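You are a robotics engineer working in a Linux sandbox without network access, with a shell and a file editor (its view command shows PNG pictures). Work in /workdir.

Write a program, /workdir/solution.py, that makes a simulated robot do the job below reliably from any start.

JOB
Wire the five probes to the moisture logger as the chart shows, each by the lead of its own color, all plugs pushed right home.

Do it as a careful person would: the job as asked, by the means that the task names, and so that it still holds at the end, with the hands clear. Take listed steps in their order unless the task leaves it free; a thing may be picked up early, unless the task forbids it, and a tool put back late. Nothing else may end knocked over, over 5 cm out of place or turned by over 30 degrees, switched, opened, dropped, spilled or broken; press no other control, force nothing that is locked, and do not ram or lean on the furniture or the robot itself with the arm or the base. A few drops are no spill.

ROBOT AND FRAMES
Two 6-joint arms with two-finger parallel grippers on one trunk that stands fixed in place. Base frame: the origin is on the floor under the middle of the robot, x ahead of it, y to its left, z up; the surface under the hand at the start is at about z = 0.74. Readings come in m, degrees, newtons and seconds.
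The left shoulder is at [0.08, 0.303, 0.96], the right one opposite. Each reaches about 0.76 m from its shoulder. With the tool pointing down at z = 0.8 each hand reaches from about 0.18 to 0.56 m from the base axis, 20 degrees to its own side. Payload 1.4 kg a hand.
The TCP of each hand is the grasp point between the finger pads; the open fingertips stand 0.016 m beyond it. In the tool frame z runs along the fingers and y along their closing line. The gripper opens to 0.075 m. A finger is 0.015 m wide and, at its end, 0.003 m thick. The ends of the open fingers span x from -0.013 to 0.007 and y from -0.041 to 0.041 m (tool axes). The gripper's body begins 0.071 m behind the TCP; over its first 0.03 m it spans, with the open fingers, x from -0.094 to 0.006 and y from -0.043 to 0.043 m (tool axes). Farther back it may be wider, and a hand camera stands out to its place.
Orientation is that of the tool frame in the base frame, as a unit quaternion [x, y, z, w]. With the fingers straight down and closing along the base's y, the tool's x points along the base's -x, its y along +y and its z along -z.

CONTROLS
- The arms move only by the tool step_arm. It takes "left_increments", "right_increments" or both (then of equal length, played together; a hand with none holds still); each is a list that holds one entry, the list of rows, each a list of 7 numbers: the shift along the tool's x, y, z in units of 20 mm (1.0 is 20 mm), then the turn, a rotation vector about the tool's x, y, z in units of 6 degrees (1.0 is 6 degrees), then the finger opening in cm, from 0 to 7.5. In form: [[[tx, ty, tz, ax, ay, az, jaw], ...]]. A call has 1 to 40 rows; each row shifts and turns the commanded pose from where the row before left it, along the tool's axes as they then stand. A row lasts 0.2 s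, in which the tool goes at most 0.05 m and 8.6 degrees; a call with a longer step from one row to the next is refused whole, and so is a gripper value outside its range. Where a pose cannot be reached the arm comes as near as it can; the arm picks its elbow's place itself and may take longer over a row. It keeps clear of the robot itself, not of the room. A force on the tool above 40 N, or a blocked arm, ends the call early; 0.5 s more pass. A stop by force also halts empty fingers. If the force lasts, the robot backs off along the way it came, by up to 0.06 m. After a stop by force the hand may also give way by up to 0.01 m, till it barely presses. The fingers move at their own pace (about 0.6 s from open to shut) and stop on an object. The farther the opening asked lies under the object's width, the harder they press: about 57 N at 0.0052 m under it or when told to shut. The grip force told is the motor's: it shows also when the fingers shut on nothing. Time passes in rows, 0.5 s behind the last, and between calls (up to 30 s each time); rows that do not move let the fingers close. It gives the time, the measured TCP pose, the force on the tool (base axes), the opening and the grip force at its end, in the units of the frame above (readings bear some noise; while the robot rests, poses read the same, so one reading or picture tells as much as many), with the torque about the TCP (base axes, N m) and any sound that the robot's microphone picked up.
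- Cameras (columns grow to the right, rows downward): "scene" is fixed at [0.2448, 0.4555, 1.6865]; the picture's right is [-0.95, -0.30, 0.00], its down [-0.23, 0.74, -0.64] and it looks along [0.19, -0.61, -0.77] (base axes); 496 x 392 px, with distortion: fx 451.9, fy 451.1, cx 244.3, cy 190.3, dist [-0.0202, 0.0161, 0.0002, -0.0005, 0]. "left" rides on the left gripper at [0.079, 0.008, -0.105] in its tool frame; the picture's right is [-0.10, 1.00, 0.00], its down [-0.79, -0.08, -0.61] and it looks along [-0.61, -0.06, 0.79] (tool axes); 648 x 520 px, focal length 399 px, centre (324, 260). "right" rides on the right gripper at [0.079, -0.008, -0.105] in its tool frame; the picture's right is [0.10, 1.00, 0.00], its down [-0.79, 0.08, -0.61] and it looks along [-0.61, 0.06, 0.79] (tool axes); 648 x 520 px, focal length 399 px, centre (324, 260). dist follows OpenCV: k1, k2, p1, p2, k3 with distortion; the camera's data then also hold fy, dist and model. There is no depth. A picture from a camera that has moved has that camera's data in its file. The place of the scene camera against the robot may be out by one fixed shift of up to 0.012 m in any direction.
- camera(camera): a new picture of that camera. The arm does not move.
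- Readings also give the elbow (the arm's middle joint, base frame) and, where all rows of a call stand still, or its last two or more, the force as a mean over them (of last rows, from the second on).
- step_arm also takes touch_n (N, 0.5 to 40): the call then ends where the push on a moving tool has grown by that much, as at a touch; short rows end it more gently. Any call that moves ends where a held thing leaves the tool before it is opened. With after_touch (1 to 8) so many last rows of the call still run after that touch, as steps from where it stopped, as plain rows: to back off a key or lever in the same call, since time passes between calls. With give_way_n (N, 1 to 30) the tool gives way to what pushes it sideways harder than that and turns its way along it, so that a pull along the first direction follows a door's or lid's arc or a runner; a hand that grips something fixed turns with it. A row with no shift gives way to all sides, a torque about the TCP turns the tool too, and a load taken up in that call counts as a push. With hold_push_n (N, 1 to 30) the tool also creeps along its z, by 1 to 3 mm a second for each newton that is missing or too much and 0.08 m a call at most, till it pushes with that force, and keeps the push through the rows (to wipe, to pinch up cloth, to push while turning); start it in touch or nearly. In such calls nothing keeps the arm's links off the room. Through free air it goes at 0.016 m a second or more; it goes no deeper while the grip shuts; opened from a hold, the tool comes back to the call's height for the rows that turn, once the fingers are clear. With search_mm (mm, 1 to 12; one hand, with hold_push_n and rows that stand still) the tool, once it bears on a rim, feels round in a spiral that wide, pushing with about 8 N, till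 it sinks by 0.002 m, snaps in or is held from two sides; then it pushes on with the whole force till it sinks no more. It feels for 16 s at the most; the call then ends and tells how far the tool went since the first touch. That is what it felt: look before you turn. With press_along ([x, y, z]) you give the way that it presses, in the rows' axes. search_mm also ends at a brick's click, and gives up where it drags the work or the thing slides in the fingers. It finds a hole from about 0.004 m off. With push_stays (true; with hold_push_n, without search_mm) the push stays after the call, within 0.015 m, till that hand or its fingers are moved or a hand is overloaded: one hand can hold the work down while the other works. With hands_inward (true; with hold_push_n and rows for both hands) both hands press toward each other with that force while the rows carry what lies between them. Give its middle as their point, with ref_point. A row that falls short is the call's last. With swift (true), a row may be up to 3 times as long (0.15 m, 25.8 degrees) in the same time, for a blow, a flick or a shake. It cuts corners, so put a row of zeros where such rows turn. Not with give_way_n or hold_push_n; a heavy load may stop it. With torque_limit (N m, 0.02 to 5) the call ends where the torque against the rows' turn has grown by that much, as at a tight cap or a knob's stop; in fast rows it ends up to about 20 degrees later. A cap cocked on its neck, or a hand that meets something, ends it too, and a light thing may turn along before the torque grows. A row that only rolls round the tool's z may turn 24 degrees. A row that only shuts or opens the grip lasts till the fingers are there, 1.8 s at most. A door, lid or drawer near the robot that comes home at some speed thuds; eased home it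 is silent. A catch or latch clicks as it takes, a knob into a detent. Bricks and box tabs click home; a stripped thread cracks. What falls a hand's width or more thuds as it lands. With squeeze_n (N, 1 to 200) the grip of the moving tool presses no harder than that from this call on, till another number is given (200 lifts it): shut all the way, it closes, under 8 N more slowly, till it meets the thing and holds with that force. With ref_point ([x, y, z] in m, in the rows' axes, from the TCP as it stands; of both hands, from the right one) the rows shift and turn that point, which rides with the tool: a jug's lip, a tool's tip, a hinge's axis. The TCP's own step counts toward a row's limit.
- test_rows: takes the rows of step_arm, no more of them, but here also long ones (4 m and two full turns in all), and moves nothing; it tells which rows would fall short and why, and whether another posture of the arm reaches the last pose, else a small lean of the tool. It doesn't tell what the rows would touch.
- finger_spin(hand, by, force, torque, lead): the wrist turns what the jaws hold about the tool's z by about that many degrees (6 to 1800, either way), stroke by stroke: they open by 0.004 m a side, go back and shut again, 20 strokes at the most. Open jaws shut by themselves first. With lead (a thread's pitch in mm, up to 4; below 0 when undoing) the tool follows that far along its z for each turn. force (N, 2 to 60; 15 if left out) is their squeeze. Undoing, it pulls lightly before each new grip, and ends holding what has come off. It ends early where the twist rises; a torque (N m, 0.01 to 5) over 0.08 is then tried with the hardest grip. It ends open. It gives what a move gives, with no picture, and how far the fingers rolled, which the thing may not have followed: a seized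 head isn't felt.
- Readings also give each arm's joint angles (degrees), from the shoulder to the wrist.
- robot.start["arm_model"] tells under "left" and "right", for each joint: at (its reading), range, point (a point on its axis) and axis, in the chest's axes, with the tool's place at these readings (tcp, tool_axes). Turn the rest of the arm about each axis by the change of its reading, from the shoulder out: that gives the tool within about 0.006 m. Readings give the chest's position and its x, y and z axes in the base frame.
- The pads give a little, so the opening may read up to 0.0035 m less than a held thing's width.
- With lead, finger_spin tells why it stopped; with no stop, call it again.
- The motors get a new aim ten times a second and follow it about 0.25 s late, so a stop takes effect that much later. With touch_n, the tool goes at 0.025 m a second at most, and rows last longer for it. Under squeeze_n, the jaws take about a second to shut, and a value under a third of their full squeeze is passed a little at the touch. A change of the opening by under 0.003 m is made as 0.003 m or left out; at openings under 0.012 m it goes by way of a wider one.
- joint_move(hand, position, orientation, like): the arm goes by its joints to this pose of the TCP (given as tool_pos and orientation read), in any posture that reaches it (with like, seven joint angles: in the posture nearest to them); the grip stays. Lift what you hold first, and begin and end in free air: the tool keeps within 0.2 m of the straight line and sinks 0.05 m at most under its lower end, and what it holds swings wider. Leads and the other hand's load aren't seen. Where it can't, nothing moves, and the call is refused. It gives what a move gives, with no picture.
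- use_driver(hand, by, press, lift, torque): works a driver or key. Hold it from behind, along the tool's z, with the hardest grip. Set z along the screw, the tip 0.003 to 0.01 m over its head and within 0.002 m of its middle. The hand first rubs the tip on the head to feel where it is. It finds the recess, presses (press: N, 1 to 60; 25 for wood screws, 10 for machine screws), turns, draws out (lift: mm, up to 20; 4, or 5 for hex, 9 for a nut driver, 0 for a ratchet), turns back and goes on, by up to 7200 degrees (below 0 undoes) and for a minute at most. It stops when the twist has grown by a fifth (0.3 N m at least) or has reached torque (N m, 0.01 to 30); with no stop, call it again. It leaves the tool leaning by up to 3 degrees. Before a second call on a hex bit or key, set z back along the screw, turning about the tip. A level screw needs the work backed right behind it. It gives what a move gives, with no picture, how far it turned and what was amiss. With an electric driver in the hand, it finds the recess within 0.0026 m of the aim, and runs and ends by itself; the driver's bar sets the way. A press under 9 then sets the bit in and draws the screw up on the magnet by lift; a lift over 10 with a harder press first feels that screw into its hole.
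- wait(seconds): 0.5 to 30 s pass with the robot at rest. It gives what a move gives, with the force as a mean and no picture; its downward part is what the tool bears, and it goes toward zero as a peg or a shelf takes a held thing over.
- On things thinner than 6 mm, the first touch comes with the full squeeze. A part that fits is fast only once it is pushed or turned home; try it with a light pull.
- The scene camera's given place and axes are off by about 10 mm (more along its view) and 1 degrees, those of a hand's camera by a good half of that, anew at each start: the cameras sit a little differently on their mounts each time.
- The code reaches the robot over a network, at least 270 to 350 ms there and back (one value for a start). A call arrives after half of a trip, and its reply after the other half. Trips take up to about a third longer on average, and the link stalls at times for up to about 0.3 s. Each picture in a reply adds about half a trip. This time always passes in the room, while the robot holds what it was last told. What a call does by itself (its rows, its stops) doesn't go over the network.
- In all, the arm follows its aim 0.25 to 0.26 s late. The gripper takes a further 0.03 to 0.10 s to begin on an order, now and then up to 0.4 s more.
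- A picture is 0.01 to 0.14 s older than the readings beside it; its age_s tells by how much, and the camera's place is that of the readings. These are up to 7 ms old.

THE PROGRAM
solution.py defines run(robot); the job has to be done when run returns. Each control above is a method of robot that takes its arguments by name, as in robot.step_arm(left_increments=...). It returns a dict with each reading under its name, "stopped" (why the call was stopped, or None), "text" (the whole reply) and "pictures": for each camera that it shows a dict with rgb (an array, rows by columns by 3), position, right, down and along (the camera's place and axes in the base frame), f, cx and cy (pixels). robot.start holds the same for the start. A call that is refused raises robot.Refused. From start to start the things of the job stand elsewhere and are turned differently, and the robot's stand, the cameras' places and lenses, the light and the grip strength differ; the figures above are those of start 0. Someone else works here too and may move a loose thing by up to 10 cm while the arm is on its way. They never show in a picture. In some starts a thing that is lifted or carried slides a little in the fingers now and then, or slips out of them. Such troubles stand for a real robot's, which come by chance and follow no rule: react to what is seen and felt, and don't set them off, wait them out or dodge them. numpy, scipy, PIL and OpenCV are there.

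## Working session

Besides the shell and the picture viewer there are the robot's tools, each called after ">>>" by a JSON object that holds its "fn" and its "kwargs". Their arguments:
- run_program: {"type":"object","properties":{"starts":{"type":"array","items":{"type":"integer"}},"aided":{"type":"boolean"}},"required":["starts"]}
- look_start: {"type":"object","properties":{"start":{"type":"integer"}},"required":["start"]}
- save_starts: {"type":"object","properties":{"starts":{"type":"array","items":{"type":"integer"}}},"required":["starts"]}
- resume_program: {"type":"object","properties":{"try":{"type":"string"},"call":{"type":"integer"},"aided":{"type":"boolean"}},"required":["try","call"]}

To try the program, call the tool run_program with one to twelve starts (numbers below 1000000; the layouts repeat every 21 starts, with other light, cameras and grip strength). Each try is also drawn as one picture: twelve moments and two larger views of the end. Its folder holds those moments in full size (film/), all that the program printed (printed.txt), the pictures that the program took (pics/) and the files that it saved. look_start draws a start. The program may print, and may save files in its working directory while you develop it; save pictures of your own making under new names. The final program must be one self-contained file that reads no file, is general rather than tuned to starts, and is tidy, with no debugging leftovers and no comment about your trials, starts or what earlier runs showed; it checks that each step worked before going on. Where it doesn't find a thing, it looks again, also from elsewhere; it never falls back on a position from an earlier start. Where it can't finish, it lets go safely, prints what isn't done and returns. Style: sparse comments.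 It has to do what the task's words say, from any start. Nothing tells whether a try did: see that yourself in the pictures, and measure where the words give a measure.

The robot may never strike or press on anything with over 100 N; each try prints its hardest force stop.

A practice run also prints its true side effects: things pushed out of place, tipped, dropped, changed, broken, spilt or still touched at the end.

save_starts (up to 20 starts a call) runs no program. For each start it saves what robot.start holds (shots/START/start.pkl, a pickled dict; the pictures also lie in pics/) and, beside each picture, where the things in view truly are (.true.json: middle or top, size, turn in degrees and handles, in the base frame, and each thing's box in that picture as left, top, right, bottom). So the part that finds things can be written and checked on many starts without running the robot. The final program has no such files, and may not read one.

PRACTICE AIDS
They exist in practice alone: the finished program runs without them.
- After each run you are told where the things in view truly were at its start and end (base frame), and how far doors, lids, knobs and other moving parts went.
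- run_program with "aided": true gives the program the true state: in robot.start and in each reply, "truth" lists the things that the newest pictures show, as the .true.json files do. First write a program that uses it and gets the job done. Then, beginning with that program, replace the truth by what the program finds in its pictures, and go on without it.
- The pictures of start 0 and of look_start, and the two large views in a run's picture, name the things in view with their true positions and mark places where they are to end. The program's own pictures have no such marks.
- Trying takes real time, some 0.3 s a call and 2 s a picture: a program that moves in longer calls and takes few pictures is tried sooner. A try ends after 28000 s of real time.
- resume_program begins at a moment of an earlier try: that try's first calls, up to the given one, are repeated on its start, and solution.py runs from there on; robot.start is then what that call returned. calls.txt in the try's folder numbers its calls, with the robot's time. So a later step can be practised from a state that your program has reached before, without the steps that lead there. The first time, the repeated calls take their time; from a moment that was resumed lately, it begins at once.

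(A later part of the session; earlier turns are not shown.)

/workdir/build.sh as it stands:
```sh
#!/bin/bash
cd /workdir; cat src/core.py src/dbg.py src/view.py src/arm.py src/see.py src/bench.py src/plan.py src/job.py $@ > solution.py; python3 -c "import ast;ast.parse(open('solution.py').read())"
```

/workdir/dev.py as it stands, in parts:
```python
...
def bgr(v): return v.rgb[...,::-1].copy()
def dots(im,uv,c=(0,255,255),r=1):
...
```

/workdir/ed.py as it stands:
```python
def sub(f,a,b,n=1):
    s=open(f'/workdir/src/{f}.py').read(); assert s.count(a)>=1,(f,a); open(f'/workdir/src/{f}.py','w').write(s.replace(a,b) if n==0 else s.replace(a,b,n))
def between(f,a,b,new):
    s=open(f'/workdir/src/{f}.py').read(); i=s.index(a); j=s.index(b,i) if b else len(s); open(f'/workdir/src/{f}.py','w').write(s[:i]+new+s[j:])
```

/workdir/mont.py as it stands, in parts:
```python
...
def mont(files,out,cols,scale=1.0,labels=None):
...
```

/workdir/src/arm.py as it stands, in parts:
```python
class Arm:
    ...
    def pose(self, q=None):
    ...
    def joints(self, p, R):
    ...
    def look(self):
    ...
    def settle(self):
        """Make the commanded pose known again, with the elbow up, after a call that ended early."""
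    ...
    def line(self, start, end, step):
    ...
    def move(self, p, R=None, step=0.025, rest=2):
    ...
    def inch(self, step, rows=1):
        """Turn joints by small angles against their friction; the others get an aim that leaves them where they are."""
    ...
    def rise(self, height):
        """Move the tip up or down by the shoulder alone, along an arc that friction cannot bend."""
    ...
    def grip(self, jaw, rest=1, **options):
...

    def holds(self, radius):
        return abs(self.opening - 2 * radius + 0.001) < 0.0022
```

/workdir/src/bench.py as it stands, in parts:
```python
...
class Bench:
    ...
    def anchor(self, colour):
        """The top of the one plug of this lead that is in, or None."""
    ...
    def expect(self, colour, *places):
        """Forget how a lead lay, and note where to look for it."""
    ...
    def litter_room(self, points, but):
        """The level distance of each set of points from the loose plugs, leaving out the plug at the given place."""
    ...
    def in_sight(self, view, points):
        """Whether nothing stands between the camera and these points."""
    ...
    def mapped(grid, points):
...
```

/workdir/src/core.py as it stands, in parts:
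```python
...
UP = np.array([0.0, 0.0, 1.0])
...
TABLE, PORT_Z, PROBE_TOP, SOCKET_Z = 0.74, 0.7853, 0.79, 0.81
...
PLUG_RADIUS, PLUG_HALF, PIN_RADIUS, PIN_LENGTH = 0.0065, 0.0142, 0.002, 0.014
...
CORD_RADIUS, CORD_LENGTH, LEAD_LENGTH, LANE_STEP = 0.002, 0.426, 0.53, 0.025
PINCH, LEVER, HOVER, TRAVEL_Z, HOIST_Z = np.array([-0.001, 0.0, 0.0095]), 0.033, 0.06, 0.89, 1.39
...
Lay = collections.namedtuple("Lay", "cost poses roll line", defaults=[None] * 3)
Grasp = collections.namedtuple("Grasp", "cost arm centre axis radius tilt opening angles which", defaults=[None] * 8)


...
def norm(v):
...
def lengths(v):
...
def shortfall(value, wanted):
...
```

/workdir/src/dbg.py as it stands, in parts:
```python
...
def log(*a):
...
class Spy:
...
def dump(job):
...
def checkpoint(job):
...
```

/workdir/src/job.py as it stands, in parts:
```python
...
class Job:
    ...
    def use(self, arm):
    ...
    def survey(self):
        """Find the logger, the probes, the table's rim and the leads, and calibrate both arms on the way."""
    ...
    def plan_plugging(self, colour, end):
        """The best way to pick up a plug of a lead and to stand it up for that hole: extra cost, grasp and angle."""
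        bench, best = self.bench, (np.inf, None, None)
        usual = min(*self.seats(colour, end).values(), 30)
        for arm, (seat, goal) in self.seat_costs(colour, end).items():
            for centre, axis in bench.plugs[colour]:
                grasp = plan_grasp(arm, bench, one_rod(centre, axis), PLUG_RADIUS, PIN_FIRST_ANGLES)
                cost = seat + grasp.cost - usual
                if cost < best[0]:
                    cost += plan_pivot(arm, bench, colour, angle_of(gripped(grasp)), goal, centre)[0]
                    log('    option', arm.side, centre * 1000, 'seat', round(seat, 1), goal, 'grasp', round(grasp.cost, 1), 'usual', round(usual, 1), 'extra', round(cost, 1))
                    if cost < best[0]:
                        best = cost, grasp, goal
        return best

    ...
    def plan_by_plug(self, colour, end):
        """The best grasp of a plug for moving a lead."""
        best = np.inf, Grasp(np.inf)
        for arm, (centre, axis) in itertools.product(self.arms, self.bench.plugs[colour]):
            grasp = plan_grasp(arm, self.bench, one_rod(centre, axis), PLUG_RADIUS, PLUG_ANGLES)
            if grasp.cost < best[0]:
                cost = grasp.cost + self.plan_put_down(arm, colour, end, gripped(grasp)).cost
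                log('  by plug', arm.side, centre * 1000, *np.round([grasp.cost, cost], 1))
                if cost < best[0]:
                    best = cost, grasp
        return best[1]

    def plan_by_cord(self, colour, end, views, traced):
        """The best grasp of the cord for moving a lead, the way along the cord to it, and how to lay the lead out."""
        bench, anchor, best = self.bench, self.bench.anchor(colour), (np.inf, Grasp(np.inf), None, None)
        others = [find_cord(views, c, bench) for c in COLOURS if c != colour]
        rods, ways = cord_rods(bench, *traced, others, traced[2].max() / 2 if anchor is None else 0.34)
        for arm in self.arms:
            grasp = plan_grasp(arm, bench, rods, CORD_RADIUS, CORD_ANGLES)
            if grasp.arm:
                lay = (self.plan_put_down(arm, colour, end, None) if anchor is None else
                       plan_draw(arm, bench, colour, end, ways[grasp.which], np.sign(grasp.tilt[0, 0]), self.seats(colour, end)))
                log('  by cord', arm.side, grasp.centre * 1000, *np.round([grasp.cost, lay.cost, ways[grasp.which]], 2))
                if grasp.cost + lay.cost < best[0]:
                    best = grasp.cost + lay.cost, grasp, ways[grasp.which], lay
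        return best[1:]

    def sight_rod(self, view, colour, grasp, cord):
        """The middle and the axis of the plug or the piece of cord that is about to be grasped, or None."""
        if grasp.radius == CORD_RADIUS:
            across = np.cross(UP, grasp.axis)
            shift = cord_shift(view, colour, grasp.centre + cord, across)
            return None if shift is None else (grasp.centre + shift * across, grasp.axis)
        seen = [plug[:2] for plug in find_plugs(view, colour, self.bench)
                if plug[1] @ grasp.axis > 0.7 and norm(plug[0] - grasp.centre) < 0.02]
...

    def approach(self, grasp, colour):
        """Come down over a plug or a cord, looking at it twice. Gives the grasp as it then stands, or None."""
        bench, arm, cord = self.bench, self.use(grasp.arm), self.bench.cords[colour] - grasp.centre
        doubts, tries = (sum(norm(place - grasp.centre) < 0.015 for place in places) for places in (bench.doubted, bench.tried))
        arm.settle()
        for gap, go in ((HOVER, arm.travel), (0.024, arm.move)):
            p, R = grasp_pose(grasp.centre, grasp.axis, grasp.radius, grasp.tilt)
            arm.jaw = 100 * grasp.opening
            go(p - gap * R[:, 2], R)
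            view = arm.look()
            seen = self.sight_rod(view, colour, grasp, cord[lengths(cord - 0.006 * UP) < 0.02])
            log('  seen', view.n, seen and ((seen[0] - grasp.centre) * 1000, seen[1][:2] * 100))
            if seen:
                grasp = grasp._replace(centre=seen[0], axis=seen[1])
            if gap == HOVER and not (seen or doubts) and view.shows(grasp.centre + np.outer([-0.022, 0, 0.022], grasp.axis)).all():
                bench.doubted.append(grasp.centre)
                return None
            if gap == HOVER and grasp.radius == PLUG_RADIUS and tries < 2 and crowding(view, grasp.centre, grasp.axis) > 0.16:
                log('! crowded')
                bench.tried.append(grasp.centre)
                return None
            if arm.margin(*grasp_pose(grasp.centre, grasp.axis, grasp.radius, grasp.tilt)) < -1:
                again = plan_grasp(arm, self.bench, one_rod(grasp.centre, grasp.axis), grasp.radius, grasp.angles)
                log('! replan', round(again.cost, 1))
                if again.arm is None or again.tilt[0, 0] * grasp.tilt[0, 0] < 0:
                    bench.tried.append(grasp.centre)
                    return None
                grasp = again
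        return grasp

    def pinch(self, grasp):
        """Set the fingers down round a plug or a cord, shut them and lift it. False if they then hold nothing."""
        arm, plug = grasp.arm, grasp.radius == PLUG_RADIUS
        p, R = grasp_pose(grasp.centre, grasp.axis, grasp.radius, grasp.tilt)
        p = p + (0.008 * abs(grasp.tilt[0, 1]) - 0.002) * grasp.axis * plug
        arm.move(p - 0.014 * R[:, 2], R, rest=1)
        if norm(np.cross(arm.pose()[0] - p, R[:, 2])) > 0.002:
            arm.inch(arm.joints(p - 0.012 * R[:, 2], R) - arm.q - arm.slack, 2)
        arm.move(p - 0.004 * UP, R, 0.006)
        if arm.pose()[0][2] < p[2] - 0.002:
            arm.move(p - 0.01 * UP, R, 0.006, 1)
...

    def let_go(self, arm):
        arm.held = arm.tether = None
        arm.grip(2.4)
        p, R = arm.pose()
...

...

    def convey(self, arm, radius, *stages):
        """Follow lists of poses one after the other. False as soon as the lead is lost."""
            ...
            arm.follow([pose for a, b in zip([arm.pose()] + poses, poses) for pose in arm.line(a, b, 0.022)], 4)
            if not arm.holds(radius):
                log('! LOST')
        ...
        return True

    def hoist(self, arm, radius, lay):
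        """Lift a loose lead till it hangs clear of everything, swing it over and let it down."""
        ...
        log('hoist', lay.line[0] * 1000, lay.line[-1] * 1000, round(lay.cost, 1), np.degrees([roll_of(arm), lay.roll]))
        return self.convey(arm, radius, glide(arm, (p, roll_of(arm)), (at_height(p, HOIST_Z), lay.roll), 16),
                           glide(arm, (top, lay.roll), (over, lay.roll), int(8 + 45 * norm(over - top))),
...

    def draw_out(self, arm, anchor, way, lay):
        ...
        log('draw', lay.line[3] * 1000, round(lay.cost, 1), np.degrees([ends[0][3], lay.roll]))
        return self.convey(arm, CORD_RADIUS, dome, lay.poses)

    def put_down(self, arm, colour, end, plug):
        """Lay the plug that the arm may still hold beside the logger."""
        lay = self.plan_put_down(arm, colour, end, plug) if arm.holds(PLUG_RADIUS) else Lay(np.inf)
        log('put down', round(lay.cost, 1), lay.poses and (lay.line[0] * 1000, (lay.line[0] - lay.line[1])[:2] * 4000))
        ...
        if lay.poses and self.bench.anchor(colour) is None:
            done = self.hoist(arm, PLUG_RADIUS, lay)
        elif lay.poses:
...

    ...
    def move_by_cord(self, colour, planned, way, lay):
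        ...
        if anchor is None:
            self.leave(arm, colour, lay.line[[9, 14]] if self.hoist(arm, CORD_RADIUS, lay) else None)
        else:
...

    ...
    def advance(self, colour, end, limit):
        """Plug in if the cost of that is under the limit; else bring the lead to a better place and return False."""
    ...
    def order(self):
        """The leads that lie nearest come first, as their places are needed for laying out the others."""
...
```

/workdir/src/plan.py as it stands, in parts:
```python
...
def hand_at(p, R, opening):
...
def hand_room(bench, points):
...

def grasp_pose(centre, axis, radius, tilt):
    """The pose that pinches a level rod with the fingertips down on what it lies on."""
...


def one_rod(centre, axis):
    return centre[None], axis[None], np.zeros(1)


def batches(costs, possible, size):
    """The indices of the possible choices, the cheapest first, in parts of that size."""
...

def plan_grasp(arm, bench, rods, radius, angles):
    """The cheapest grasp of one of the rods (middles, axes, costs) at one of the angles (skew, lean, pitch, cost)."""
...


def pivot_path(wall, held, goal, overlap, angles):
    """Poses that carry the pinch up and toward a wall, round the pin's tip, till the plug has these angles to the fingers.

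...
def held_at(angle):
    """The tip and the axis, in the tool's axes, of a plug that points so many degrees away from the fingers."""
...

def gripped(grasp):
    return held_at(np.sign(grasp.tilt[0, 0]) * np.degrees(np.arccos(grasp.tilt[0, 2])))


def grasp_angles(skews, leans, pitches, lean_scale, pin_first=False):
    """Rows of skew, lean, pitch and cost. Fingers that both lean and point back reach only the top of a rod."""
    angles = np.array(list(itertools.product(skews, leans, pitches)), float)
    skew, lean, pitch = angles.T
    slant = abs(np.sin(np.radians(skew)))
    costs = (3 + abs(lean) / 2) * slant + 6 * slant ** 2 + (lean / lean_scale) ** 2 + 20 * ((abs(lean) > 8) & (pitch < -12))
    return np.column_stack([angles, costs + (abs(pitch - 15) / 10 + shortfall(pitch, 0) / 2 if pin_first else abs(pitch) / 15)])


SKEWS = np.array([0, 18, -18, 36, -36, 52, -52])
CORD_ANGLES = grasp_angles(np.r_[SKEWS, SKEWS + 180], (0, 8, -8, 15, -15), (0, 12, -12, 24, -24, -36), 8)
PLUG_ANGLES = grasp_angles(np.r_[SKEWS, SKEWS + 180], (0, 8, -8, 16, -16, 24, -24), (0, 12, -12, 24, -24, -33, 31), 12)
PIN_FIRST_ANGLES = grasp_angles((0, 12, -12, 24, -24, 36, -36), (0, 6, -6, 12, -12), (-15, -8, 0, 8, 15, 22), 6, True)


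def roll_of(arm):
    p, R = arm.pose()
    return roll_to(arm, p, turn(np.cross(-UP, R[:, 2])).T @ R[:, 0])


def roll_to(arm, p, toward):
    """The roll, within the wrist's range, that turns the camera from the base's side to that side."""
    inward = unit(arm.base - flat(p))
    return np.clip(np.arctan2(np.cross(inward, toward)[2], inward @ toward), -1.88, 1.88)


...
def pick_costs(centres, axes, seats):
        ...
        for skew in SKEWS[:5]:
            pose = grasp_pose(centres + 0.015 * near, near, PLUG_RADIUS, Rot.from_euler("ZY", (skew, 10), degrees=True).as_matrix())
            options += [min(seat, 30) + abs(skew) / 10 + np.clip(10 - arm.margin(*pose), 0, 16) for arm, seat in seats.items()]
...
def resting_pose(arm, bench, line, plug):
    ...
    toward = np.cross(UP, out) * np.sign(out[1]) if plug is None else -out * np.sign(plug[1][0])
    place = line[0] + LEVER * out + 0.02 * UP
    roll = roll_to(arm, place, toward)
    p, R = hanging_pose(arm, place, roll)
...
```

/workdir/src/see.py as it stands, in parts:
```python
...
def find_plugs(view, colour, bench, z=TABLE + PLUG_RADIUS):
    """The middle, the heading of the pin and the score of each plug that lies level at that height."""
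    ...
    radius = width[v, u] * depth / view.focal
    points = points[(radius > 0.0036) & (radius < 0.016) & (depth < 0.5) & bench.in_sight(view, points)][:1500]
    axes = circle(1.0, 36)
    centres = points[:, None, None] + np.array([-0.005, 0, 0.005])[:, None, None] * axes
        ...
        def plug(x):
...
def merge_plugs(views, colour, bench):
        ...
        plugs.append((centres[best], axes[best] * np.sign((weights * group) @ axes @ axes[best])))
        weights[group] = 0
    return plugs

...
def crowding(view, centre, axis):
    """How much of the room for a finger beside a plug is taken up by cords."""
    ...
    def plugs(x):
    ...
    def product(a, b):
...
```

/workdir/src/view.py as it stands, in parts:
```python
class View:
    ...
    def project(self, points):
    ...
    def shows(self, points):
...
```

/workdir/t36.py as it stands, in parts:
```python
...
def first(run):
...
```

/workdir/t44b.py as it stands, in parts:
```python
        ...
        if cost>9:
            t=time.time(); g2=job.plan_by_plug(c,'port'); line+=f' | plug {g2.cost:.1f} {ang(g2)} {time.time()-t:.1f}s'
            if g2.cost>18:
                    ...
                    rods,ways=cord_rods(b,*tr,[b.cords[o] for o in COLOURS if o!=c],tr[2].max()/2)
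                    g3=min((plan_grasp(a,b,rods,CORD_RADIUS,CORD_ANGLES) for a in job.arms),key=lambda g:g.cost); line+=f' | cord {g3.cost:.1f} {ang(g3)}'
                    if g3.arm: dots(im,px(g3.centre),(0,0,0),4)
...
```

```bash
cd /workdir && cp -r src old/src_023 && cat > e1.py <<'EOF'
from ed import *
sub('core','''Grasp = collections.namedtuple("Grasp", "cost arm centre axis radius tilt opening angles which", defaults=[None] * 8)
''','''Grasp = collections.namedtuple("Grasp", "cost arm centre axis part tilt opening angles which", defaults=[None] * 8)
# The parts by which a lead is taken; the neck is the raised cord just behind a plug.
Part = collections.namedtuple("Part", "radius height setback squeeze openings")
PLUG = Part(PLUG_RADIUS, PLUG_RADIUS, 0, 200, (0.0098, 0.0142))
NECK = Part(0.003, 0.006, 0.026, 12, (0.0008, 0.0142))
CORD = Part(CORD_RADIUS, CORD_RADIUS, 0, 8, (0.0008, 0.0052))
''')
between('arm','    def holds(self, radius):',None,'''    def holds(self, part=NECK):
        return part.openings[0] < self.opening < part.openings[1]
''')
between('plan','def grasp_pose(','def one_rod(','''def grasp_pose(centre, axis, part, tilt):
    """The pose that pinches a level part with the fingertips down on what it lies on."""
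    R = np.stack([axis, np.cross(axis, UP), 0 * axis - UP], axis=-1) @ tilt
    corners = np.array([(x, y * (part.radius + 0.003), 0.016) for x in (-0.004, 0.007) for y in (-1, 1)])
    up = R[..., 2, :]
    depth = (part.height + (up @ corners.T).min(axis=-1)) / up[..., 2]
    return centre - part.setback * axis - depth[..., None] * R[..., 2], R


''')
between('plan','def plan_grasp(','def pivot_path(','''def plan_grasp(arm, bench, rods, part, angles):
    """The cheapest grasp of one of the rods (middles, axes, costs) at one of the angles (skew, lean, pitch, cost)."""
    centres, axes, costs = (np.repeat(item, len(angles), axis=0) for item in rods)
    tilts = np.tile(Rot.from_euler("ZXY", angles[:, :3], degrees=True).as_matrix(), (len(rods[0]), 1, 1))
    p, R = grasp_pose(centres, axes, part, tilts)
    above = p - HOVER * R[..., 2]
    margin = np.minimum(arm.margin(p, R), arm.margin(above, R))
    costs = costs + np.tile(angles[:, 3], len(rods[0])) + 0.3 * shortfall(margin, 10)
    costs += sum(20 * (lengths(centres - part.setback * axes - place) < 0.015) for place in bench.tried)
    best = Grasp(np.inf)
    for some in batches(costs, margin > 2, 100):
        if costs[some[0]] > best.cost:
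            break
        for spare, penalty in ((0.018, 0), (0.011, 2)):
            skew = np.arctan2(abs(tilts[some, 0, 1]), abs(tilts[some, 1, 1]))
            opening = np.minimum((2 * part.radius + spare + 0.01 * np.sin(skew)) / np.cos(skew), 0.055)
            low = hand_at(p[some] + 0.005 * UP * (part is CORD), R[some], opening)
            room = np.minimum(hand_room(bench, low), hand_room(bench, hand_at(above[some], R[some], opening)))
            room = np.minimum(room, bench.litter_room(low[:, :8], centres[some]) + 0.002)
            total = np.where(room > 0.002, costs[some] + penalty + 600 * shortfall(room, 0.012), np.inf)
            if total.min() < best.cost:
                k = some[total.argmin()]
                best = Grasp(total.min(), arm, centres[k], axes[k], part, tilts[k], opening[total.argmin()], angles, k // len(angles))
    return best


''')
between('plan','def gripped(grasp):','def roll_of(','''def gripped(grasp):
    tip, axis = held_at(np.sign(grasp.tilt[0, 0]) * np.degrees(np.arccos(grasp.tilt[0, 2])))
    return tip + grasp.part.setback * axis, axis


def grasp_angles(skews, leans, pitches, extra):
    """Rows of skew, lean, pitch and cost. Fingers that both lean and point back reach only the top of a rod."""
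    angles = np.array(list(itertools.product(skews, leans, pitches)), float)
    slant, lean, pitch = abs(np.sin(np.radians(angles[:, 0]))), abs(angles[:, 1]), angles[:, 2]
    return np.column_stack([angles, (3 + lean / 2) * slant + 6 * slant ** 2 + extra(slant, lean, pitch)])


SKEWS = np.array([0, 18, -18, 36, -36, 52, -52])
CORD_ANGLES = grasp_angles(
    np.r_[SKEWS, SKEWS + 180], (0, 8, -8, 15, -15), (0, 12, -12, 24, -24, -36),
    lambda slant, lean, pitch: (lean / 4.5) ** 2 + abs(pitch) / 15 + shortfall(pitch, -12) * (0.1 + 2 * slant + lean / 8))
PLUG_ANGLES = grasp_angles(
    np.r_[SKEWS, SKEWS + 180], (0, 8, -8, 16, -16, 24, -24), (0, 12, -12, 24, -24, -33, 31),
    lambda slant, lean, pitch: (lean / 12) ** 2 + abs(pitch) / 15 + 20 * ((lean > 8) & (pitch < -12)))
NECK_ANGLES = np.vstack([grasp_angles(
    SKEWS[:3] + back, range(-42, 43, 7), pitches,
    lambda slant, lean, pitch: 6 + (lean / 16) ** 2 + abs(pitch) / 15 + shortfall(pitch, -12) * lean / 40)
    for back, pitches in ((0, (-12, 0, 10, 18, 25, 31)), (180, (0, -12, -24, -33)))])
PIN_FIRST_ANGLES = grasp_angles(
    range(-36, 37, 12), range(-12, 13, 6), (-15, -8, 0, 8, 15, 22),
    lambda slant, lean, pitch: (lean / 6) ** 2 + abs(pitch - 15) / 10 + shortfall(pitch, 0) / 2 + 20 * ((lean > 8) & (pitch < -12)))


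''')
sub('plan','pose = grasp_pose(centres + 0.015 * near, near, PLUG_RADIUS,','pose = grasp_pose(centres + 0.015 * near, near, PLUG,')
sub('plan','    place = line[0] + LEVER * out + 0.02 * UP\n','    place = line[0] + (LEVER if plug is None else norm(plug[0] - PINCH)) * out + 0.02 * UP\n')
sub('job','one_rod(centre, axis), PLUG_RADIUS, PIN_FIRST_ANGLES','one_rod(centre, axis), PLUG, PIN_FIRST_ANGLES')
sub('job','''        for arm, (centre, axis) in itertools.product(self.arms, self.bench.plugs[colour]):
            grasp = plan_grasp(arm, self.bench, one_rod(centre, axis), PLUG_RADIUS, PLUG_ANGLES)
''','''        kinds = (PLUG, PLUG_ANGLES), (NECK, NECK_ANGLES)
        for kind, arm, (centre, axis) in itertools.product(kinds, self.arms, self.bench.plugs[colour]):
            grasp = plan_grasp(arm, self.bench, one_rod(centre, axis), *kind)
''')
sub('job','"""The best grasp of a plug for moving a lead."""','"""The best grasp of a plug or its neck for moving a lead."""')
sub('job','rods, CORD_RADIUS, CORD_ANGLES','rods, CORD, CORD_ANGLES')
sub('job','if grasp.radius == CORD_RADIUS:','if grasp.part is CORD:')
between('job','    def approach(self','    def let_go(','''    def approach(self, grasp, colour):
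        """Come down over a plug or a cord, looking at it twice. Gives the grasp as it then stands, or None."""
        bench, arm, cord = self.bench, self.use(grasp.arm), self.bench.cords[colour] - grasp.centre
        spot = grasp.centre - grasp.part.setback * grasp.axis
        doubts, tries = (sum(norm(place - spot) < 0.015 for place in places) for places in (bench.doubted, bench.tried))
        arm.settle()
        for gap, go in ((HOVER, arm.travel), (0.024, arm.move)):
            p, R = grasp_pose(grasp.centre, grasp.axis, grasp.part, grasp.tilt)
            arm.jaw = 100 * grasp.opening
            go(p - gap * R[:, 2], R)
            view = arm.look()
            seen = self.sight_rod(view, colour, grasp, cord[lengths(cord - 0.006 * UP) < 0.02])
            log('  seen', view.n, seen and ((seen[0] - grasp.centre) * 1000, seen[1][:2] * 100))
            if seen:
                grasp = grasp._replace(centre=seen[0], axis=seen[1])
            if gap == HOVER and not (seen or doubts) and view.shows(grasp.centre + np.outer([-0.022, 0, 0.022], grasp.axis)).all():
                bench.doubted.append(spot)
                return None
            if gap == HOVER and grasp.part is PLUG and tries < 2 and crowding(view, grasp.centre, grasp.axis) > 0.16:
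                log('! crowded')
                bench.tried.append(spot)
                return None
            if arm.margin(*grasp_pose(grasp.centre, grasp.axis, grasp.part, grasp.tilt)) < -1:
                alike = grasp.angles[np.cos(np.radians(grasp.angles[:, 0])) * grasp.tilt[0, 0] > 0]
                grasp = plan_grasp(arm, bench, one_rod(grasp.centre, grasp.axis), grasp.part, alike)
                log('! replan', round(grasp.cost, 1))
                if grasp.arm is None:
                    bench.tried.append(spot)
                    return None
        return grasp

    def pinch(self, grasp):
        """Set the fingers down round a part of a lead, shut them and lift it. False if they then hold nothing."""
        arm, part = grasp.arm, grasp.part
        p, R = grasp_pose(grasp.centre, grasp.axis, part, grasp.tilt)
        p = p + (0.008 * abs(grasp.tilt[0, 1]) - 0.002) * grasp.axis * (part is PLUG)
        arm.move(p - 0.014 * R[:, 2], R, rest=1)
        if norm(np.cross(arm.pose()[0] - p, R[:, 2])) > 0.002:
            arm.inch(arm.joints(p - 0.012 * R[:, 2], R) - arm.q - arm.slack, 2)
        arm.move(p - 0.004 * UP, R, 0.006)
        if arm.pose()[0][2] < p[2] - 0.002:
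            arm.move(p - 0.01 * UP, R, 0.006, 1)
        for _ in range(3 if grasp.centre[2] < TABLE + 0.008 else 0):
            if arm.rise(-0.004 - 0.004 * (abs(R[2, 1]) > 0.2)) > -0.002:
                break
        log('  off', R.T @ (arm.pose()[0] - p) * 1000)
        if abs(R[2, 1]) > 0.1 and part is not PLUG:
            arm.grip(1.25, squeeze_n=20)
            arm.rise(-0.008)
            log('  off2', R.T @ (arm.pose()[0] - p) * 1000, arm.look().n)
        arm.grip(0, squeeze_n=20)
        arm.grip(0, 2, squeeze_n=part.squeeze)
        log('  off3', R.T @ (arm.pose()[0] - p) * 1000)
        if arm.holds(part):
            arm.move(p - (HOVER if part is PLUG else 0.02) * R[:, 2], R, 0.015)
        log('  holds', arm.holds(part), arm.opening)
        return arm.holds(part)

    def pick_up(self, planned, colour):
        """Take a lead by a plug or by its cord. Gives the grasp as it was made, or None."""
        log('grasp', planned.arm.side, planned.part.radius, planned.centre * 1000, 'cost', round(planned.cost, 1), Rot.from_matrix(planned.tilt).as_euler('ZXY', degrees=True), planned.opening)
        bench, grasp = self.bench, self.approach(planned, colour)
        if grasp and self.pinch(grasp):
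            bench.expect(colour, *bench.places[colour])
            grasp.arm.tether = bench.anchor(colour)
            return grasp
        if grasp:
            bench.tried.append(planned.centre - planned.part.setback * planned.axis)
            self.let_go(grasp.arm)
        return None

''')
sub('job','def convey(self, arm, radius, *stages):','def convey(self, arm, *stages):')
sub('job','if not arm.holds(radius):','if not arm.holds():')
sub('job','def hoist(self, arm, radius, lay):','def hoist(self, arm, lay):')
sub('job','self.convey(arm, radius, glide','self.convey(arm, glide')
sub('job','self.convey(arm, CORD_RADIUS, dome','self.convey(arm, dome')
sub('job','plug) if arm.holds(PLUG_RADIUS) else Lay','plug) if arm.holds() else Lay')
sub('job','self.hoist(arm, PLUG_RADIUS, lay)','self.hoist(arm, lay)',0)
sub('job','self.hoist(arm, CORD_RADIUS, lay)','self.hoist(arm, lay)',0)
sub('job','holds(PLUG_RADIUS)','holds(PLUG)',0)
EOF
python3 e1.py && sed -i 's/rods,CORD_RADIUS,CORD_ANGLES/rods,CORD,CORD_ANGLES/; s/{g2.cost:.1f} {ang(g2)}/{g2.cost:.1f} {"NECK" if g2.part is NECK else ""}{ang(g2)}/' t44.py && grep -n "radius" src/job.py; sed "s#v/a.png#v/a2.png#" t44.py > t44b.py; (python3 t44.py 023_start5 023_start14 022_start12 021_start6 > v/o1.txt 2>&1 &  python3 t44b.py 022_start11 022_start15 022_start16 022_start17 021_start2 > v/o2.txt 2>&1; wait); cat v/o1.txt v/o2.txt; cat dg.py
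```

```text
55:            for bearing, radius, lean in ((50, 0.3, 3), (30, 0.42, 10), (0, 0.42, 10), (0, 0.23, 0),
58:                p = arm.base + radius * outward + UP
301:        log('grasp', planned.arm.side, planned.part.radius, planned.centre * 1000, 'cost', round(planned.cost, 1), Rot.from_matrix(planned.tilt).as_euler('ZXY', degrees=True), planned.opening)
== 023_start5 ['blue', 'yellow', 'red', 'green', 'white'] 1.2
b 0.6 R[0, 0, 15] || linf/22 r6/25 bed 17.2 [ 409. -435.] 0.4s
y 7.2 R[-12, 0, 0] || linf/22 r2/22 bed 15.0 [ 406. -526.] 0.4s
r 21.3 R[36, -12, 22] | plug 3.7 R[0, -16, -12] 1.0s || linf/22 r3/22 bed 9.9 [ 414. -617.] 0.2s
g inf  | plug 21.7 NECKR[-18, -28, 18] 0.4s | cord 21.8 R[180, 0, -24] 0.9s || l7/22 r22/40 bed 18.0 [408. 118.] 0.3s
w inf  | plug 13.1 NECKL[0, -35, 0] 0.3s || linf/22 r4/22 bed 14.8 [ 405. -571.] 0.2s
== 023_start14 ['blue', 'yellow', 'white', 'red', 'green'] 1.3
b 0.2 R[0, 0, 15] || l28/40 r8/28 bed 17.4 [ 454. -422.] 0.3s
y 6.4 R[-24, -6, 15] || linf/22 r2/22 bed 8.1 [ 444. -513.] 0.5s
w inf  | plug 0.4 L[180, 8, 0] 1.1s || linf/22 r10/31 bed 15.1 [ 445. -558.] 0.2s
r inf  | plug 11.4 R[180, 24, -12] 0.8s || linf/22 r4/25 bed 10.3 [ 456. -603.] 0.2s
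g inf  | plug 26.8 NECKR[162, 42, 0] 0.4s | cord 23.9 R[18, 8, -12] 1.7s || l22/22 rinf/22 bed 30.2 [433. 132.] 0.3s
== 022_start12 ['blue', 'yellow', 'white', 'red', 'green'] 1.3
b 1.3 R[0, 0, 15] || l26/40 r5/28 bed 14.1 [ 431. -415.] 0.3s
y 14.4 R[12, -12, 15] | plug 4.0 R[0, -24, 0] 2.1s || linf/22 r2/22 bed 7.3 [ 423. -505.] 0.4s
w inf  | plug 1.2 L[180, 8, -12] 1.2s || linf/22 r5/25 bed 10.6 [ 425. -551.] 0.2s
r inf  | plug 10.4 NECKR[0, -28, -12] 0.9s || linf/22 r3/22 bed 7.2 [ 437. -596.] 0.2s
g inf  | plug 6.5 R[0, -16, 24] 1.1s || l18/22 r29/43 bed 25.6 [412. 139.] 0.2s
== 021_start6 ['blue', 'green', 'yellow', 'white', 'red'] 1.1
b 0.6 R[0, 0, 15] || l31/40 r3/22 bed 12.3 [ 415. -432.] 0.3s
g inf  | plug 10.8 NECKR[0, -35, 0] 1.0s || linf/25 r25/40 bed 36.1 [ 416. -478.] 0.2s
y inf  | plug 1.6 R[180, 0, -24] 2.1s || linf/22 r2/22 bed 13.5 [ 416. -523.] 0.3s
w inf  | plug 0.4 L[180, 8, 0] 1.1s || linf/22 r4/22 bed 14.5 [ 406. -568.] 0.3s
r inf  | plug 5.2 R[180, 16, 0] 1.0s || linf/22 r4/22 bed 11.0 [ 417. -614.] 0.2s
== 022_start11 ['blue', 'yellow', 'red', 'green', 'white'] 1.4
b 0.6 R[0, 0, 15] || l22/37 r3/22 bed 14.0 [ 366. -430.] 0.4s
y 12.9 R[-12, -12, 0] | plug 2.0 R[180, 8, -24] 2.4s || linf/22 r3/22 bed 13.9 [377.  79.] 0.4s
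r 12.8 R[36, -6, 22] | plug 3.1 R[180, 16, 0] 1.0s || linf/22 r3/22 bed 14.8 [ 388. -611.] 0.2s
g 12.7 R[36, -6, 22] | plug 4.0 R[0, -24, 0] 1.2s || l13/22 r12/31 bed 16.4 [377. 125.] 0.3s
w inf  | plug 5.1 L[180, 16, 24] 1.2s || linf/22 r4/22 bed 17.6 [ 367. -566.] 0.2s
== 022_start15 ['blue', 'yellow', 'green', 'white', 'red'] 1.3
b 1.4 L[0, 0, 15] || l2/22 rinf/22 bed 12.7 [382.  93.] 0.3s
y 15.1 L[-36, -6, 8] | plug 0.8 L[180, 0, -12] 1.0s || l2/22 rinf/43 bed 5.3 [377.   2.] 0.3s
g 7.2 L[-12, -6, 0] || l5/22 rinf/22 bed 12.7 [374.  47.] 0.4s
w inf  | plug 11.2 NECKL[0, -35, 0] 0.6s || l6/25 rinf/28 bed 11.0 [380. -43.] 0.2s
r 20.5 L[0, -12, -8] | plug 2.6 L[180, 16, 12] 1.3s || l3/22 rinf/22 bed 11.0 [382. -89.] 0.4s
== 022_start16 ['yellow', 'blue', 'white', 'green', 'red'] 1.7
y 3.1 R[-24, 0, 15] || linf/22 r3/22 bed 10.4 [365.  82.] 0.5s
b 4.6 R[12, 0, 8] || l22/37 r3/22 bed 15.0 [ 360. -426.] 0.4s
w inf  | plug 0.0 L[0, 0, 0] 1.1s || linf/22 r5/22 bed 16.0 [362.  37.] 0.3s
g 4.6 R[12, -6, 15] || l7/22 r19/37 bed 11.6 [368. 128.] 0.4s
r 8.3 R[24, -6, 22] || linf/22 r3/22 bed 20.3 [ 359. -608.] 0.4s
== 022_start17 ['blue', 'yellow', 'white', 'green', 'red'] 1.3
b 0.3 L[0, 0, 15] || l2/22 rinf/22 bed 13.6 [363.  83.] 0.4s
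y 6.2 L[-36, 0, 15] || l2/22 rinf/40 bed 13.3 [357.  -7.] 0.3s
w inf  | plug 19.9 NECKL[180, 42, -12] 0.3s | cord 3.8 L[0, 0, 0] 0.0s || l5/22 rinf/22 bed 15.9 [359. -52.] 0.2s
g 7.9 L[0, -6, 0] || l6/25 rinf/22 bed 20.3 [376. 638.] 0.3s
r inf  | plug 5.4 R[-162, 8, -33] 2.4s || l3/22 rinf/22 bed 16.2 [360. -98.] 0.2s
== 021_start2 ['blue', 'green', 'red', 'yellow', 'white'] 1.3
b 1.8 R[0, 0, 15] || l32/43 r2/22 bed 11.2 [ 376. -485.] 0.3s
g 5.1 R[12, -6, 8] || l21/22 r10/28 bed 16.3 [ 375. -531.] 0.3s
r 15.5 R[0, -6, 0] | plug 1.8 R[180, 16, 0] 1.1s || linf/22 r3/22 bed 12.5 [ 414. -665.] 0.4s
y inf  | plug 0.0 L[0, 0, 0] 2.2s || linf/22 r2/22 bed 8.9 [ 374. -576.] 0.3s
w inf  | plug 13.2 NECKR[-18, -14, 25] 1.0s || linf/22 r4/22 bed 11.1 [ 384. -622.] 0.2s
import sys,re,glob
def nums(s): return [float(x) for x in re.findall(r'-?\d+\.?\d*(?:e-?\d+)?',s)]
for run in sys.argv[1:]:
  for d in sorted(glob.glob(f'runs/{run}*')) if not run[-1].isdigit() or '_' not in run else [f'runs/{run}']:
    print('==',d); line=''; off=0; pushes=[]
    for l in open(d+'/log.txt'):
        l=l.rstrip(); t=l.strip()
        if l.startswith('#'):
            if 'stopped' in l: line+=f' STOP@{l.split()[0][1:]}'
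            elif 'reach' in l: line+=f' REACH@{l.split()[0][1:]}'
            continue
        if t.startswith('CHECKPOINT'):
            if line: print(line)
            line=t.split()[1]; off=0
        elif t.startswith('located'):
            a=t.split('TRUE')[0]; P=re.findall(r'\[([^\]]*)\]\[([^\]]*)\]',a)
            import math
            line+=' '+t.split()[1][0]+' '+''.join('(%d,%d>%d)'%(*nums(p)[:2],math.degrees(math.atan2(*nums(q)[::-1]))) for p,q in P)+'v'+re.search(r'(\d+) views',t).group(1)
        elif t.startswith('plan'): line+=' '+t.split()[2]+':'+t.split()[3]
        elif t.startswith('grasp'): w=t.split(); line+=' G'+w[1][0].upper()+('c' if w[2]=='0.002' else '')+'%s'%str([int(x) for x in nums(t.split('cost')[1])[1:4]]).replace(' ','')
        elif t.startswith('off '): line+='%s'%str([int(round(x)) for x in nums(t)]).replace(' ','')
        elif t.startswith('holds False'): line+=' MISS'
        elif t.startswith('put down'): n=nums(t); line+=' put'+(str([int(x) for x in n[1:3]]).replace(' ','') if len(n)>2 else ' NONE')
        elif t.startswith('hoist'): line+=' HO'
        elif t.startswith('draw'): line+=' DRAW'
        elif t.startswith('drag'): line+=' DRAG'+str([int(x) for x in nums(t)[:6]]).replace(' ','')
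        elif t.startswith('traced'): line+=' tr'+t.split()[-1]
        elif t.startswith('seen') and 'None' in t: line+=' unseen'
        elif t.startswith('wall'): line+=' W'
        elif t.startswith('held'): line+=' %d'%nums(t)[1]+('?' if 0<float(re.search(r'score (\S+)',t).group(1))<6.5 else '')
        elif t.startswith('not held'): line+=' notheld'
        elif t.startswith('hole'): line+=' H'+('-' if 'None' in t else ''); line+=('t'+re.search(r'tilt (\d+)',t).group(1) if 'tilt' in t else '')
        elif t.startswith('offset'): line+='.'
        elif t.startswith('push '): line+='p'
        elif t.split()[0] in('SEATED','FAILED'): line+=' '+t.split()[0]
        elif t.startswith('SOCKET'): line+=' sock'
        elif t.startswith('LOGGER'): line+=' logger'
        elif t.startswith('!'): line+=' '+t
    print(line)
```

```bash
cd /workdir && sed -i "s/('c' if w\[2\]=='0.002' else '')/{'0.002':'c','0.003':'n'}.get(w[2],'')/; s/elif t.startswith('off '):/elif t.startswith(('off ','off2','off3')):/; s/for x in nums(t)\]).replace(' ','')\$/for x in nums(t[4:])[:3]]).replace(' ','')/" dg.py && cat > t47.py <<'EOF'
from t36 import *
job,V=first('022_start9'); b=job.bench
print(b.plugs['white'])
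ims=[]
for v in V:
    for c,a,s,e in find_plugs(v,'white',b):
        print(v.n,c*1000,round(s,2),round(e,2),'ground',b.mapped(b.ground,c[None])*1000)
        if c[0]<0.32:
            im=bgr(v); dots(im,v.project(c+np.outer([-0.03,0.03],a)),(0,0,255),2); ims.append(im)
mont(ims[:4],'v/a.png',2,0.9)
EOF
python3 t47.py
```

```text
[(array([0.7, 0.1, 0.7]), array([0.2, 1. , 0. ])), (array([ 0.3, -0.6,  0.7]), array([-0.2,  1. ,  0. ]))]
8 [716.3  64.1 746.5] 2.5 0.94 ground [230.9]
14 [715.3  58.1 746.5] 2.5 0.94 ground [225.4]
18 [ 277.8 -637.7  746.5] 2.27 0.66 ground [-6.2]
```

View /workdir/v/a.png

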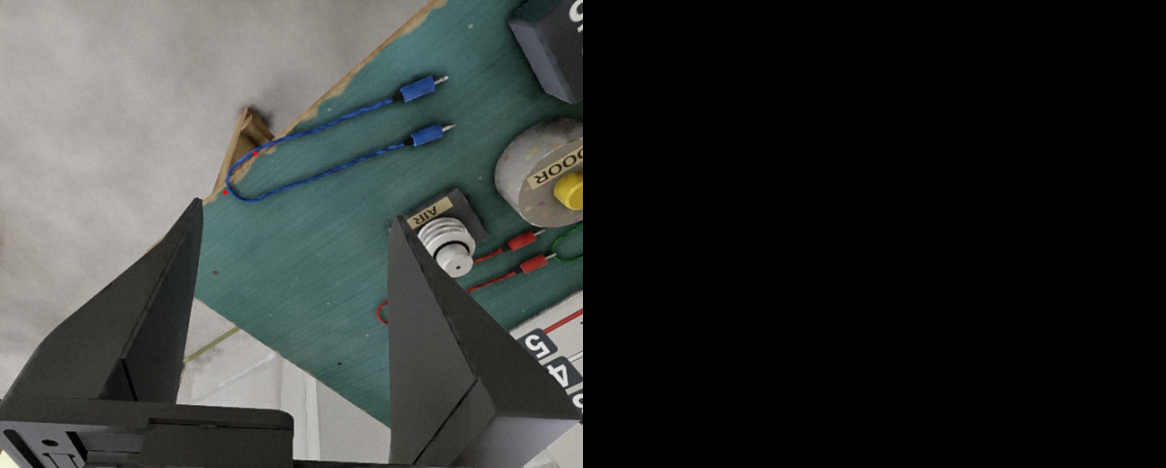

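```bash
cd /workdir && cat > e1.py <<'EOF'
from ed import *
sub('see','''    points = points[(radius > 0.0036) & (radius < 0.016) & (depth < 0.5) & bench.in_sight(view, points)][:1500]
''','''    inland = colour != "white" or bench.mapped(bench.ground, points) > 0.006
    points = points[(radius > 0.0036) & (radius < 0.016) & (depth < 0.5) & inland & bench.in_sight(view, points)][:1500]
''')
sub('see','''        weights[group] = 0
''','''        weights[group | (lengths(centres - centres[best]) > LEAD_LENGTH)] = 0
''')
EOF
python3 e1.py && python3 t47.py; cat > src/e25.py <<'EOF'


def run(robot):
    job = Job(Spy(robot))
    try:
        job.survey()
        far = [c for c in job.order() if job.plan_by_plug(c, 'port').cost > 8]
        log('far', far)
        for colour in far:
            for k in range(4):
                checkpoint(job)
                job.advance(colour, 'port', -9)
                if job.bench.places[colour] and max(p[0] for p in job.bench.places[colour]) < 0.52: break
    finally:
        dump(job)
EOF
echo "{'limit':300}" > param; ./build.sh src/e25.py
```

```text
[(array([0.7, 0.1, 0.7]), array([0.2, 1. , 0. ])), (array([ 0.3, -0.6,  0.7]), array([-0.2,  1. ,  0. ]))]
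8 [716.3  64.1 746.5] 2.5 0.94 ground [230.9]
14 [715.3  58.1 746.5] 2.5 0.94 ground [225.4]
Traceback (most recent call last):
  File "/workdir/t47.py", line 10, in <module>
    mont(ims[:4],'v/a.png',2,0.9)
    ~~~~^^^^^^^^^^^^^^^^^^^^^^^^^
  File "/workdir/mont.py", line 5, in mont
    h=max(i.shape[0] for i in ims);w=max(i.shape[1] for i in ims)
ValueError: max() iterable argument is empty
```

>>> {"fn": "run_program", "kwargs": {"starts": [5,6,14,15,12], "aided": true}}

```text
start 5: the program ran to its end; ended at 431 s after 147 calls; force stops 0; side effects: none; picture: runs/024_start5/film.png
truly, at the start (base frame, m): blue probe lead middle [0.448, -0.598, 0.743]; blue probe plug middle [0.386, -0.487, 0.746], turned 25.0 degrees; blue probe plug middle [0.431, -0.472, 0.746], turned 49.0 degrees; green probe lead middle [0.641, -0.21, 0.743]; green probe plug middle [0.653, -0.081, 0.746], turned 154.0 degrees; green probe plug middle [0.698, -0.099, 0.746], turned 152.0 degrees; yellow probe lead middle [0.436, 0.0, 0.743]; yellow probe plug middle [0.385, 0.117, 0.746], turned 45.0 degrees; yellow probe plug middle [0.431, 0.127, 0.746], turned 24.0 degrees; white probe lead middle [0.684, -0.037, 0.743]; white probe plug middle [0.722, 0.085, 0.746], turned 125.0 degrees; white probe plug middle [0.765, 0.062, 0.746], turned 138.0 degrees; red probe lead middle [0.66, -0.611, 0.743]; red probe plug middle [0.636, -0.486, 0.746], turned 39.0 degrees; red probe plug middle [0.684, -0.486, 0.746], turned 170.0 degrees; air probe stand middle [0.52, -0.485, 0.775], turned -92.0 degrees
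truly, at the end (base frame, m): blue probe lead middle [0.448, -0.598, 0.743]; blue probe plug middle [0.386, -0.487, 0.747], turned 25.0 degrees; blue probe plug middle [0.431, -0.472, 0.746], turned 58.0 degrees; green probe lead middle [0.449, -0.6, 0.747]; green probe plug middle [0.611, -0.715, 0.747], turned 69.0 degrees; green probe plug middle [0.433, -0.418, 0.748], turned -52.0 degrees; yellow probe lead middle [0.436, 0.0, 0.743]; yellow probe plug middle [0.385, 0.117, 0.747], turned 57.0 degrees; yellow probe plug middle [0.432, 0.127, 0.747], turned 26.0 degrees; white probe lead middle [0.471, 0.157, 0.744]; white probe plug middle [0.424, -0.021, 0.747], turned -2.0 degrees; white probe plug middle [0.645, 0.22, 0.747], turned 107.0 degrees; red probe lead middle [0.66, -0.611, 0.743]; red probe plug middle [0.636, -0.486, 0.746], turned 39.0 degrees; red probe plug middle [0.684, -0.486, 0.746], turned 170.0 degrees; oak test block middle [0.526, 0.097, 0.775], turned -104.0 degrees

start 6: the program ran to its end; ended at 248 s after 80 calls; force stops 0; side effects: none; picture: runs/024_start6/film.png
truly, at the start (base frame, m): blue probe lead middle [0.375, -0.514, 0.743]; blue probe plug middle [0.39, -0.387, 0.746], turned -11.0 degrees; blue probe plug middle [0.435, -0.401, 0.746], turned 5.0 degrees; green probe lead middle [0.693, -0.216, 0.743]; green probe plug middle [0.629, -0.105, 0.746], turned -178.0 degrees; green probe plug middle [0.675, -0.089, 0.746], turned -169.0 degrees; yellow probe lead middle [0.335, 0.066, 0.735]; yellow probe plug middle [0.391, 0.181, 0.747], turned -40.0 degrees; yellow probe plug middle [0.428, 0.151, 0.746], turned -39.0 degrees; white probe lead middle [0.495, 0.156, 0.743]; white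 probe plug middle [0.55, 0.272, 0.746], turned 114.0 degrees; white probe plug middle [0.588, 0.243, 0.746], turned 129.0 degrees; red probe lead middle [0.669, -0.604, 0.743]; red probe plug middle [0.635, -0.481, 0.746], turned 43.0 degrees; red probe plug middle [0.683, -0.477, 0.746], turned 174.0 degrees; moisture logger middle [0.426, -0.216, 0.762], turned -89.0 degrees
truly, at the end (base frame, m): blue probe lead middle [0.375, -0.514, 0.743]; blue probe plug middle [0.39, -0.387, 0.746], turned -11.0 degrees; blue probe plug middle [0.435, -0.401, 0.746], turned 5.0 degrees; green probe lead middle [0.484, 0.136, 0.748]; green probe plug middle [0.659, 0.182, 0.747], turned 86.0 degrees; green probe plug middle [0.425, -0.03, 0.75], turned 27.0 degrees; yellow probe lead middle [0.334, 0.067, 0.735]; yellow probe plug middle [0.391, 0.181, 0.747], turned -40.0 degrees; yellow probe plug middle [0.417, 0.158, 0.747], turned -31.0 degrees; white probe lead middle [0.495, 0.156, 0.743]; white probe plug middle [0.549, 0.272, 0.746], turned 94.0 degrees; white probe plug middle [0.588, 0.243, 0.747], turned 138.0 degrees; red probe lead middle [0.669, -0.604, 0.743]; red probe plug middle [0.635, -0.481, 0.746], turned 43.0 degrees; red probe plug middle [0.683, -0.477, 0.746], turned 174.0 degrees; window slab core middle [0.541, -0.082, 0.775], turned -96.0 degrees

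start 14: the program ran to its end; ended at 558 s after 222 calls; force stops 0; side effects: none; picture: runs/024_start14/film.png
truly, at the start (base frame, m): blue probe lead middle [0.393, -0.576, 0.743]; blue probe plug middle [0.379, -0.449, 0.746], turned 2.0 degrees; blue probe plug middle [0.427, -0.453, 0.746], turned 26.0 degrees; green probe lead middle [0.627, -0.271, 0.743]; green probe plug middle [0.657, -0.146, 0.746], turned 155.0 degrees; green probe plug middle [0.7, -0.166, 0.746], turned 145.0 degrees; yellow probe lead middle [0.416, -0.001, 0.743]; yellow probe plug middle [0.401, 0.126, 0.746], turned 28.0 degrees; yellow probe plug middle [0.449, 0.122, 0.746], turned 7.0 degrees; white probe lead middle [0.613, 0.112, 0.743]; white probe plug middle [0.589, 0.241, 0.746], turned 161.0 degrees; white probe plug middle [0.636, 0.232, 0.746], turned 161.0 degrees; red probe lead middle [0.624, -0.608, 0.743]; red probe plug middle [0.642, -0.481, 0.746], turned 20.0 degrees; red probe plug middle [0.687, -0.497, 0.746], turned 151.0 degrees; moisture logger middle [0.425, -0.22, 0.762], turned -90.0 degrees
truly, at the end (base frame, m): blue probe lead middle [0.393, -0.576, 0.743]; blue probe plug middle [0.379, -0.449, 0.746], turned 2.0 degrees; blue probe plug middle [0.427, -0.453, 0.746], turned 26.0 degrees; green probe lead middle [0.627, -0.269, 0.743]; green probe plug middle [0.652, -0.143, 0.747], turned 20.0 degrees; green probe plug middle [0.701, -0.165, 0.746], turned -2.0 degrees; yellow probe lead middle [0.416, -0.001, 0.743]; white probe lead middle [0.613, 0.112, 0.743]; white probe plug middle [0.589, 0.241, 0.746], turned 161.0 degrees; white probe plug middle [0.636, 0.232, 0.746], turned 161.0 degrees;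 red probe lead middle [0.527, -0.61, 0.743]; red probe plug middle [0.632, -0.561, 0.746], turned 110.0 degrees; red probe plug middle [0.653, -0.567, 0.746], turned 114.0 degrees; middle slab core middle [0.564, -0.223, 0.775], turned -90.0 degrees; window slab core middle [0.547, -0.087, 0.775], turned -76.0 degrees; wiring chart middle [0.868, -0.138, 0.873], turned -84.0 degrees

start 15: the program ran to its end; ended at 273 s after 86 calls; force stops 0; side effects: none; picture: runs/024_start15/film.png
truly, at the start (base frame, m): blue probe lead middle [0.289, -0.043, 0.736]; blue probe plug middle [0.328, 0.078, 0.746], turned -30.0 degrees; blue probe plug middle [0.369, 0.054, 0.746], turned -31.0 degrees; green probe lead middle [0.636, 0.259, 0.743]; green probe plug middle [0.598, 0.381, 0.746], turned 169.0 degrees; green probe plug middle [0.646, 0.386, 0.746], turned 178.0 degrees; yellow probe lead middle [0.322, 0.586, 0.743]; yellow probe plug middle [0.328, 0.713, 0.746], turned -2.0 degrees; yellow probe plug middle [0.374, 0.702, 0.746], turned -3.0 degrees; white probe lead middle [0.651, 0.529, 0.743]; white probe plug middle [0.588, 0.641, 0.746], turned 178.0 degrees; white probe plug middle [0.634, 0.656, 0.746], turned -172.0 degrees; red probe lead middle [0.637, -0.037, 0.743]; red probe plug middle [0.601, 0.085, 0.746], turned 44.0 degrees; red probe plug middle [0.649, 0.09, 0.746], turned 175.0 degrees; air probe stand middle [0.52, -0.005, 0.775], turned -97.0 degrees
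truly, at the end (base frame, m): blue probe lead middle [0.289, -0.043, 0.736]; blue probe plug middle [0.328, 0.078, 0.746], turned -30.0 degrees; blue probe plug middle [0.369, 0.054, 0.746], turned -31.0 degrees; green probe lead middle [0.636, 0.259, 0.743]; green probe plug middle [0.646, 0.386, 0.746], turned 178.0 degrees; yellow probe lead middle [0.322, 0.586, 0.743]; yellow probe plug middle [0.328, 0.713, 0.746], turned -2.0 degrees; yellow probe plug middle [0.374, 0.702, 0.746], turned -3.0 degrees; white probe lead middle [0.432, -0.104, 0.744]; white probe plug middle [0.6, -0.165, 0.747], turned -104.0 degrees; white probe plug middle [0.436, 0.054, 0.747], turned -59.0 degrees; red probe lead middle [0.637, -0.037, 0.743]; red probe plug middle [0.601, 0.085, 0.746], turned 44.0 degrees; red probe plug middle [0.649, 0.09, 0.746], turned 175.0 degrees; air probe stand middle [0.52, -0.005, 0.775], turned -97.0 degrees; door slab core middle [0.504, 0.145, 0.775], turned -91.0 degrees

start 12: the program ran to its end; ended at 303 s after 102 calls; force stops 0; side effects: none; picture: runs/024_start12/film.png
truly, at the start (base frame, m): blue probe lead middle [0.492, -0.546, 0.743]; blue probe plug middle [0.424, -0.442, 0.746], turned 32.0 degrees; blue probe plug middle [0.466, -0.419, 0.746], turned 39.0 degrees; green probe lead middle [0.667, -0.313, 0.743]; green probe plug middle [0.665, -0.198, 0.746], turned 139.0 degrees; green probe plug middle [0.709, -0.219, 0.746], turned 143.0 degrees; yellow probe lead middle [0.474, 0.094, 0.743]; yellow probe plug middle [0.418, 0.196, 0.746], turned 176.0 degrees; yellow probe plug middle [0.457, 0.224, 0.746], turned 42.0 degrees; white probe lead middle [0.621, 0.127, 0.743];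 white probe plug middle [0.619, 0.258, 0.746], turned 140.0 degrees; white probe plug middle [0.66, 0.232, 0.746], turned 135.0 degrees; red probe lead middle [0.642, -0.518, 0.743]; red probe plug middle [0.662, -0.39, 0.746], turned 146.0 degrees; red probe plug middle [0.706, -0.41, 0.746], turned 150.0 degrees; moisture logger middle [0.437, -0.208, 0.762], turned -89.0 degrees
truly, at the end (base frame, m): blue probe lead middle [0.491, -0.547, 0.743]; blue probe plug middle [0.421, -0.447, 0.746], turned -157.0 degrees; blue probe plug middle [0.466, -0.417, 0.747], turned 40.0 degrees; green probe lead middle [0.402, 0.159, 0.746]; green probe plug middle [0.418, -0.018, 0.747], turned -121.0 degrees; green probe plug middle [0.547, 0.238, 0.747], turned -59.0 degrees; yellow probe lead middle [0.474, 0.094, 0.743]; white probe lead middle [0.621, 0.127, 0.743]; white probe plug middle [0.619, 0.258, 0.746], turned 140.0 degrees; white probe plug middle [0.66, 0.232, 0.746], turned 135.0 degrees; red probe lead middle [0.431, -0.538, 0.746]; red probe plug middle [0.556, -0.617, 0.747], turned -142.0 degrees; red probe plug middle [0.427, -0.398, 0.748], turned -111.0 degrees; window slab core middle [0.563, -0.063, 0.775], turned -77.0 degrees; oak test block middle [0.548, 0.094, 0.775], turned -82.0 degrees; moisture logger middle [0.437, -0.208, 0.762], turned -89.0 degrees
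```

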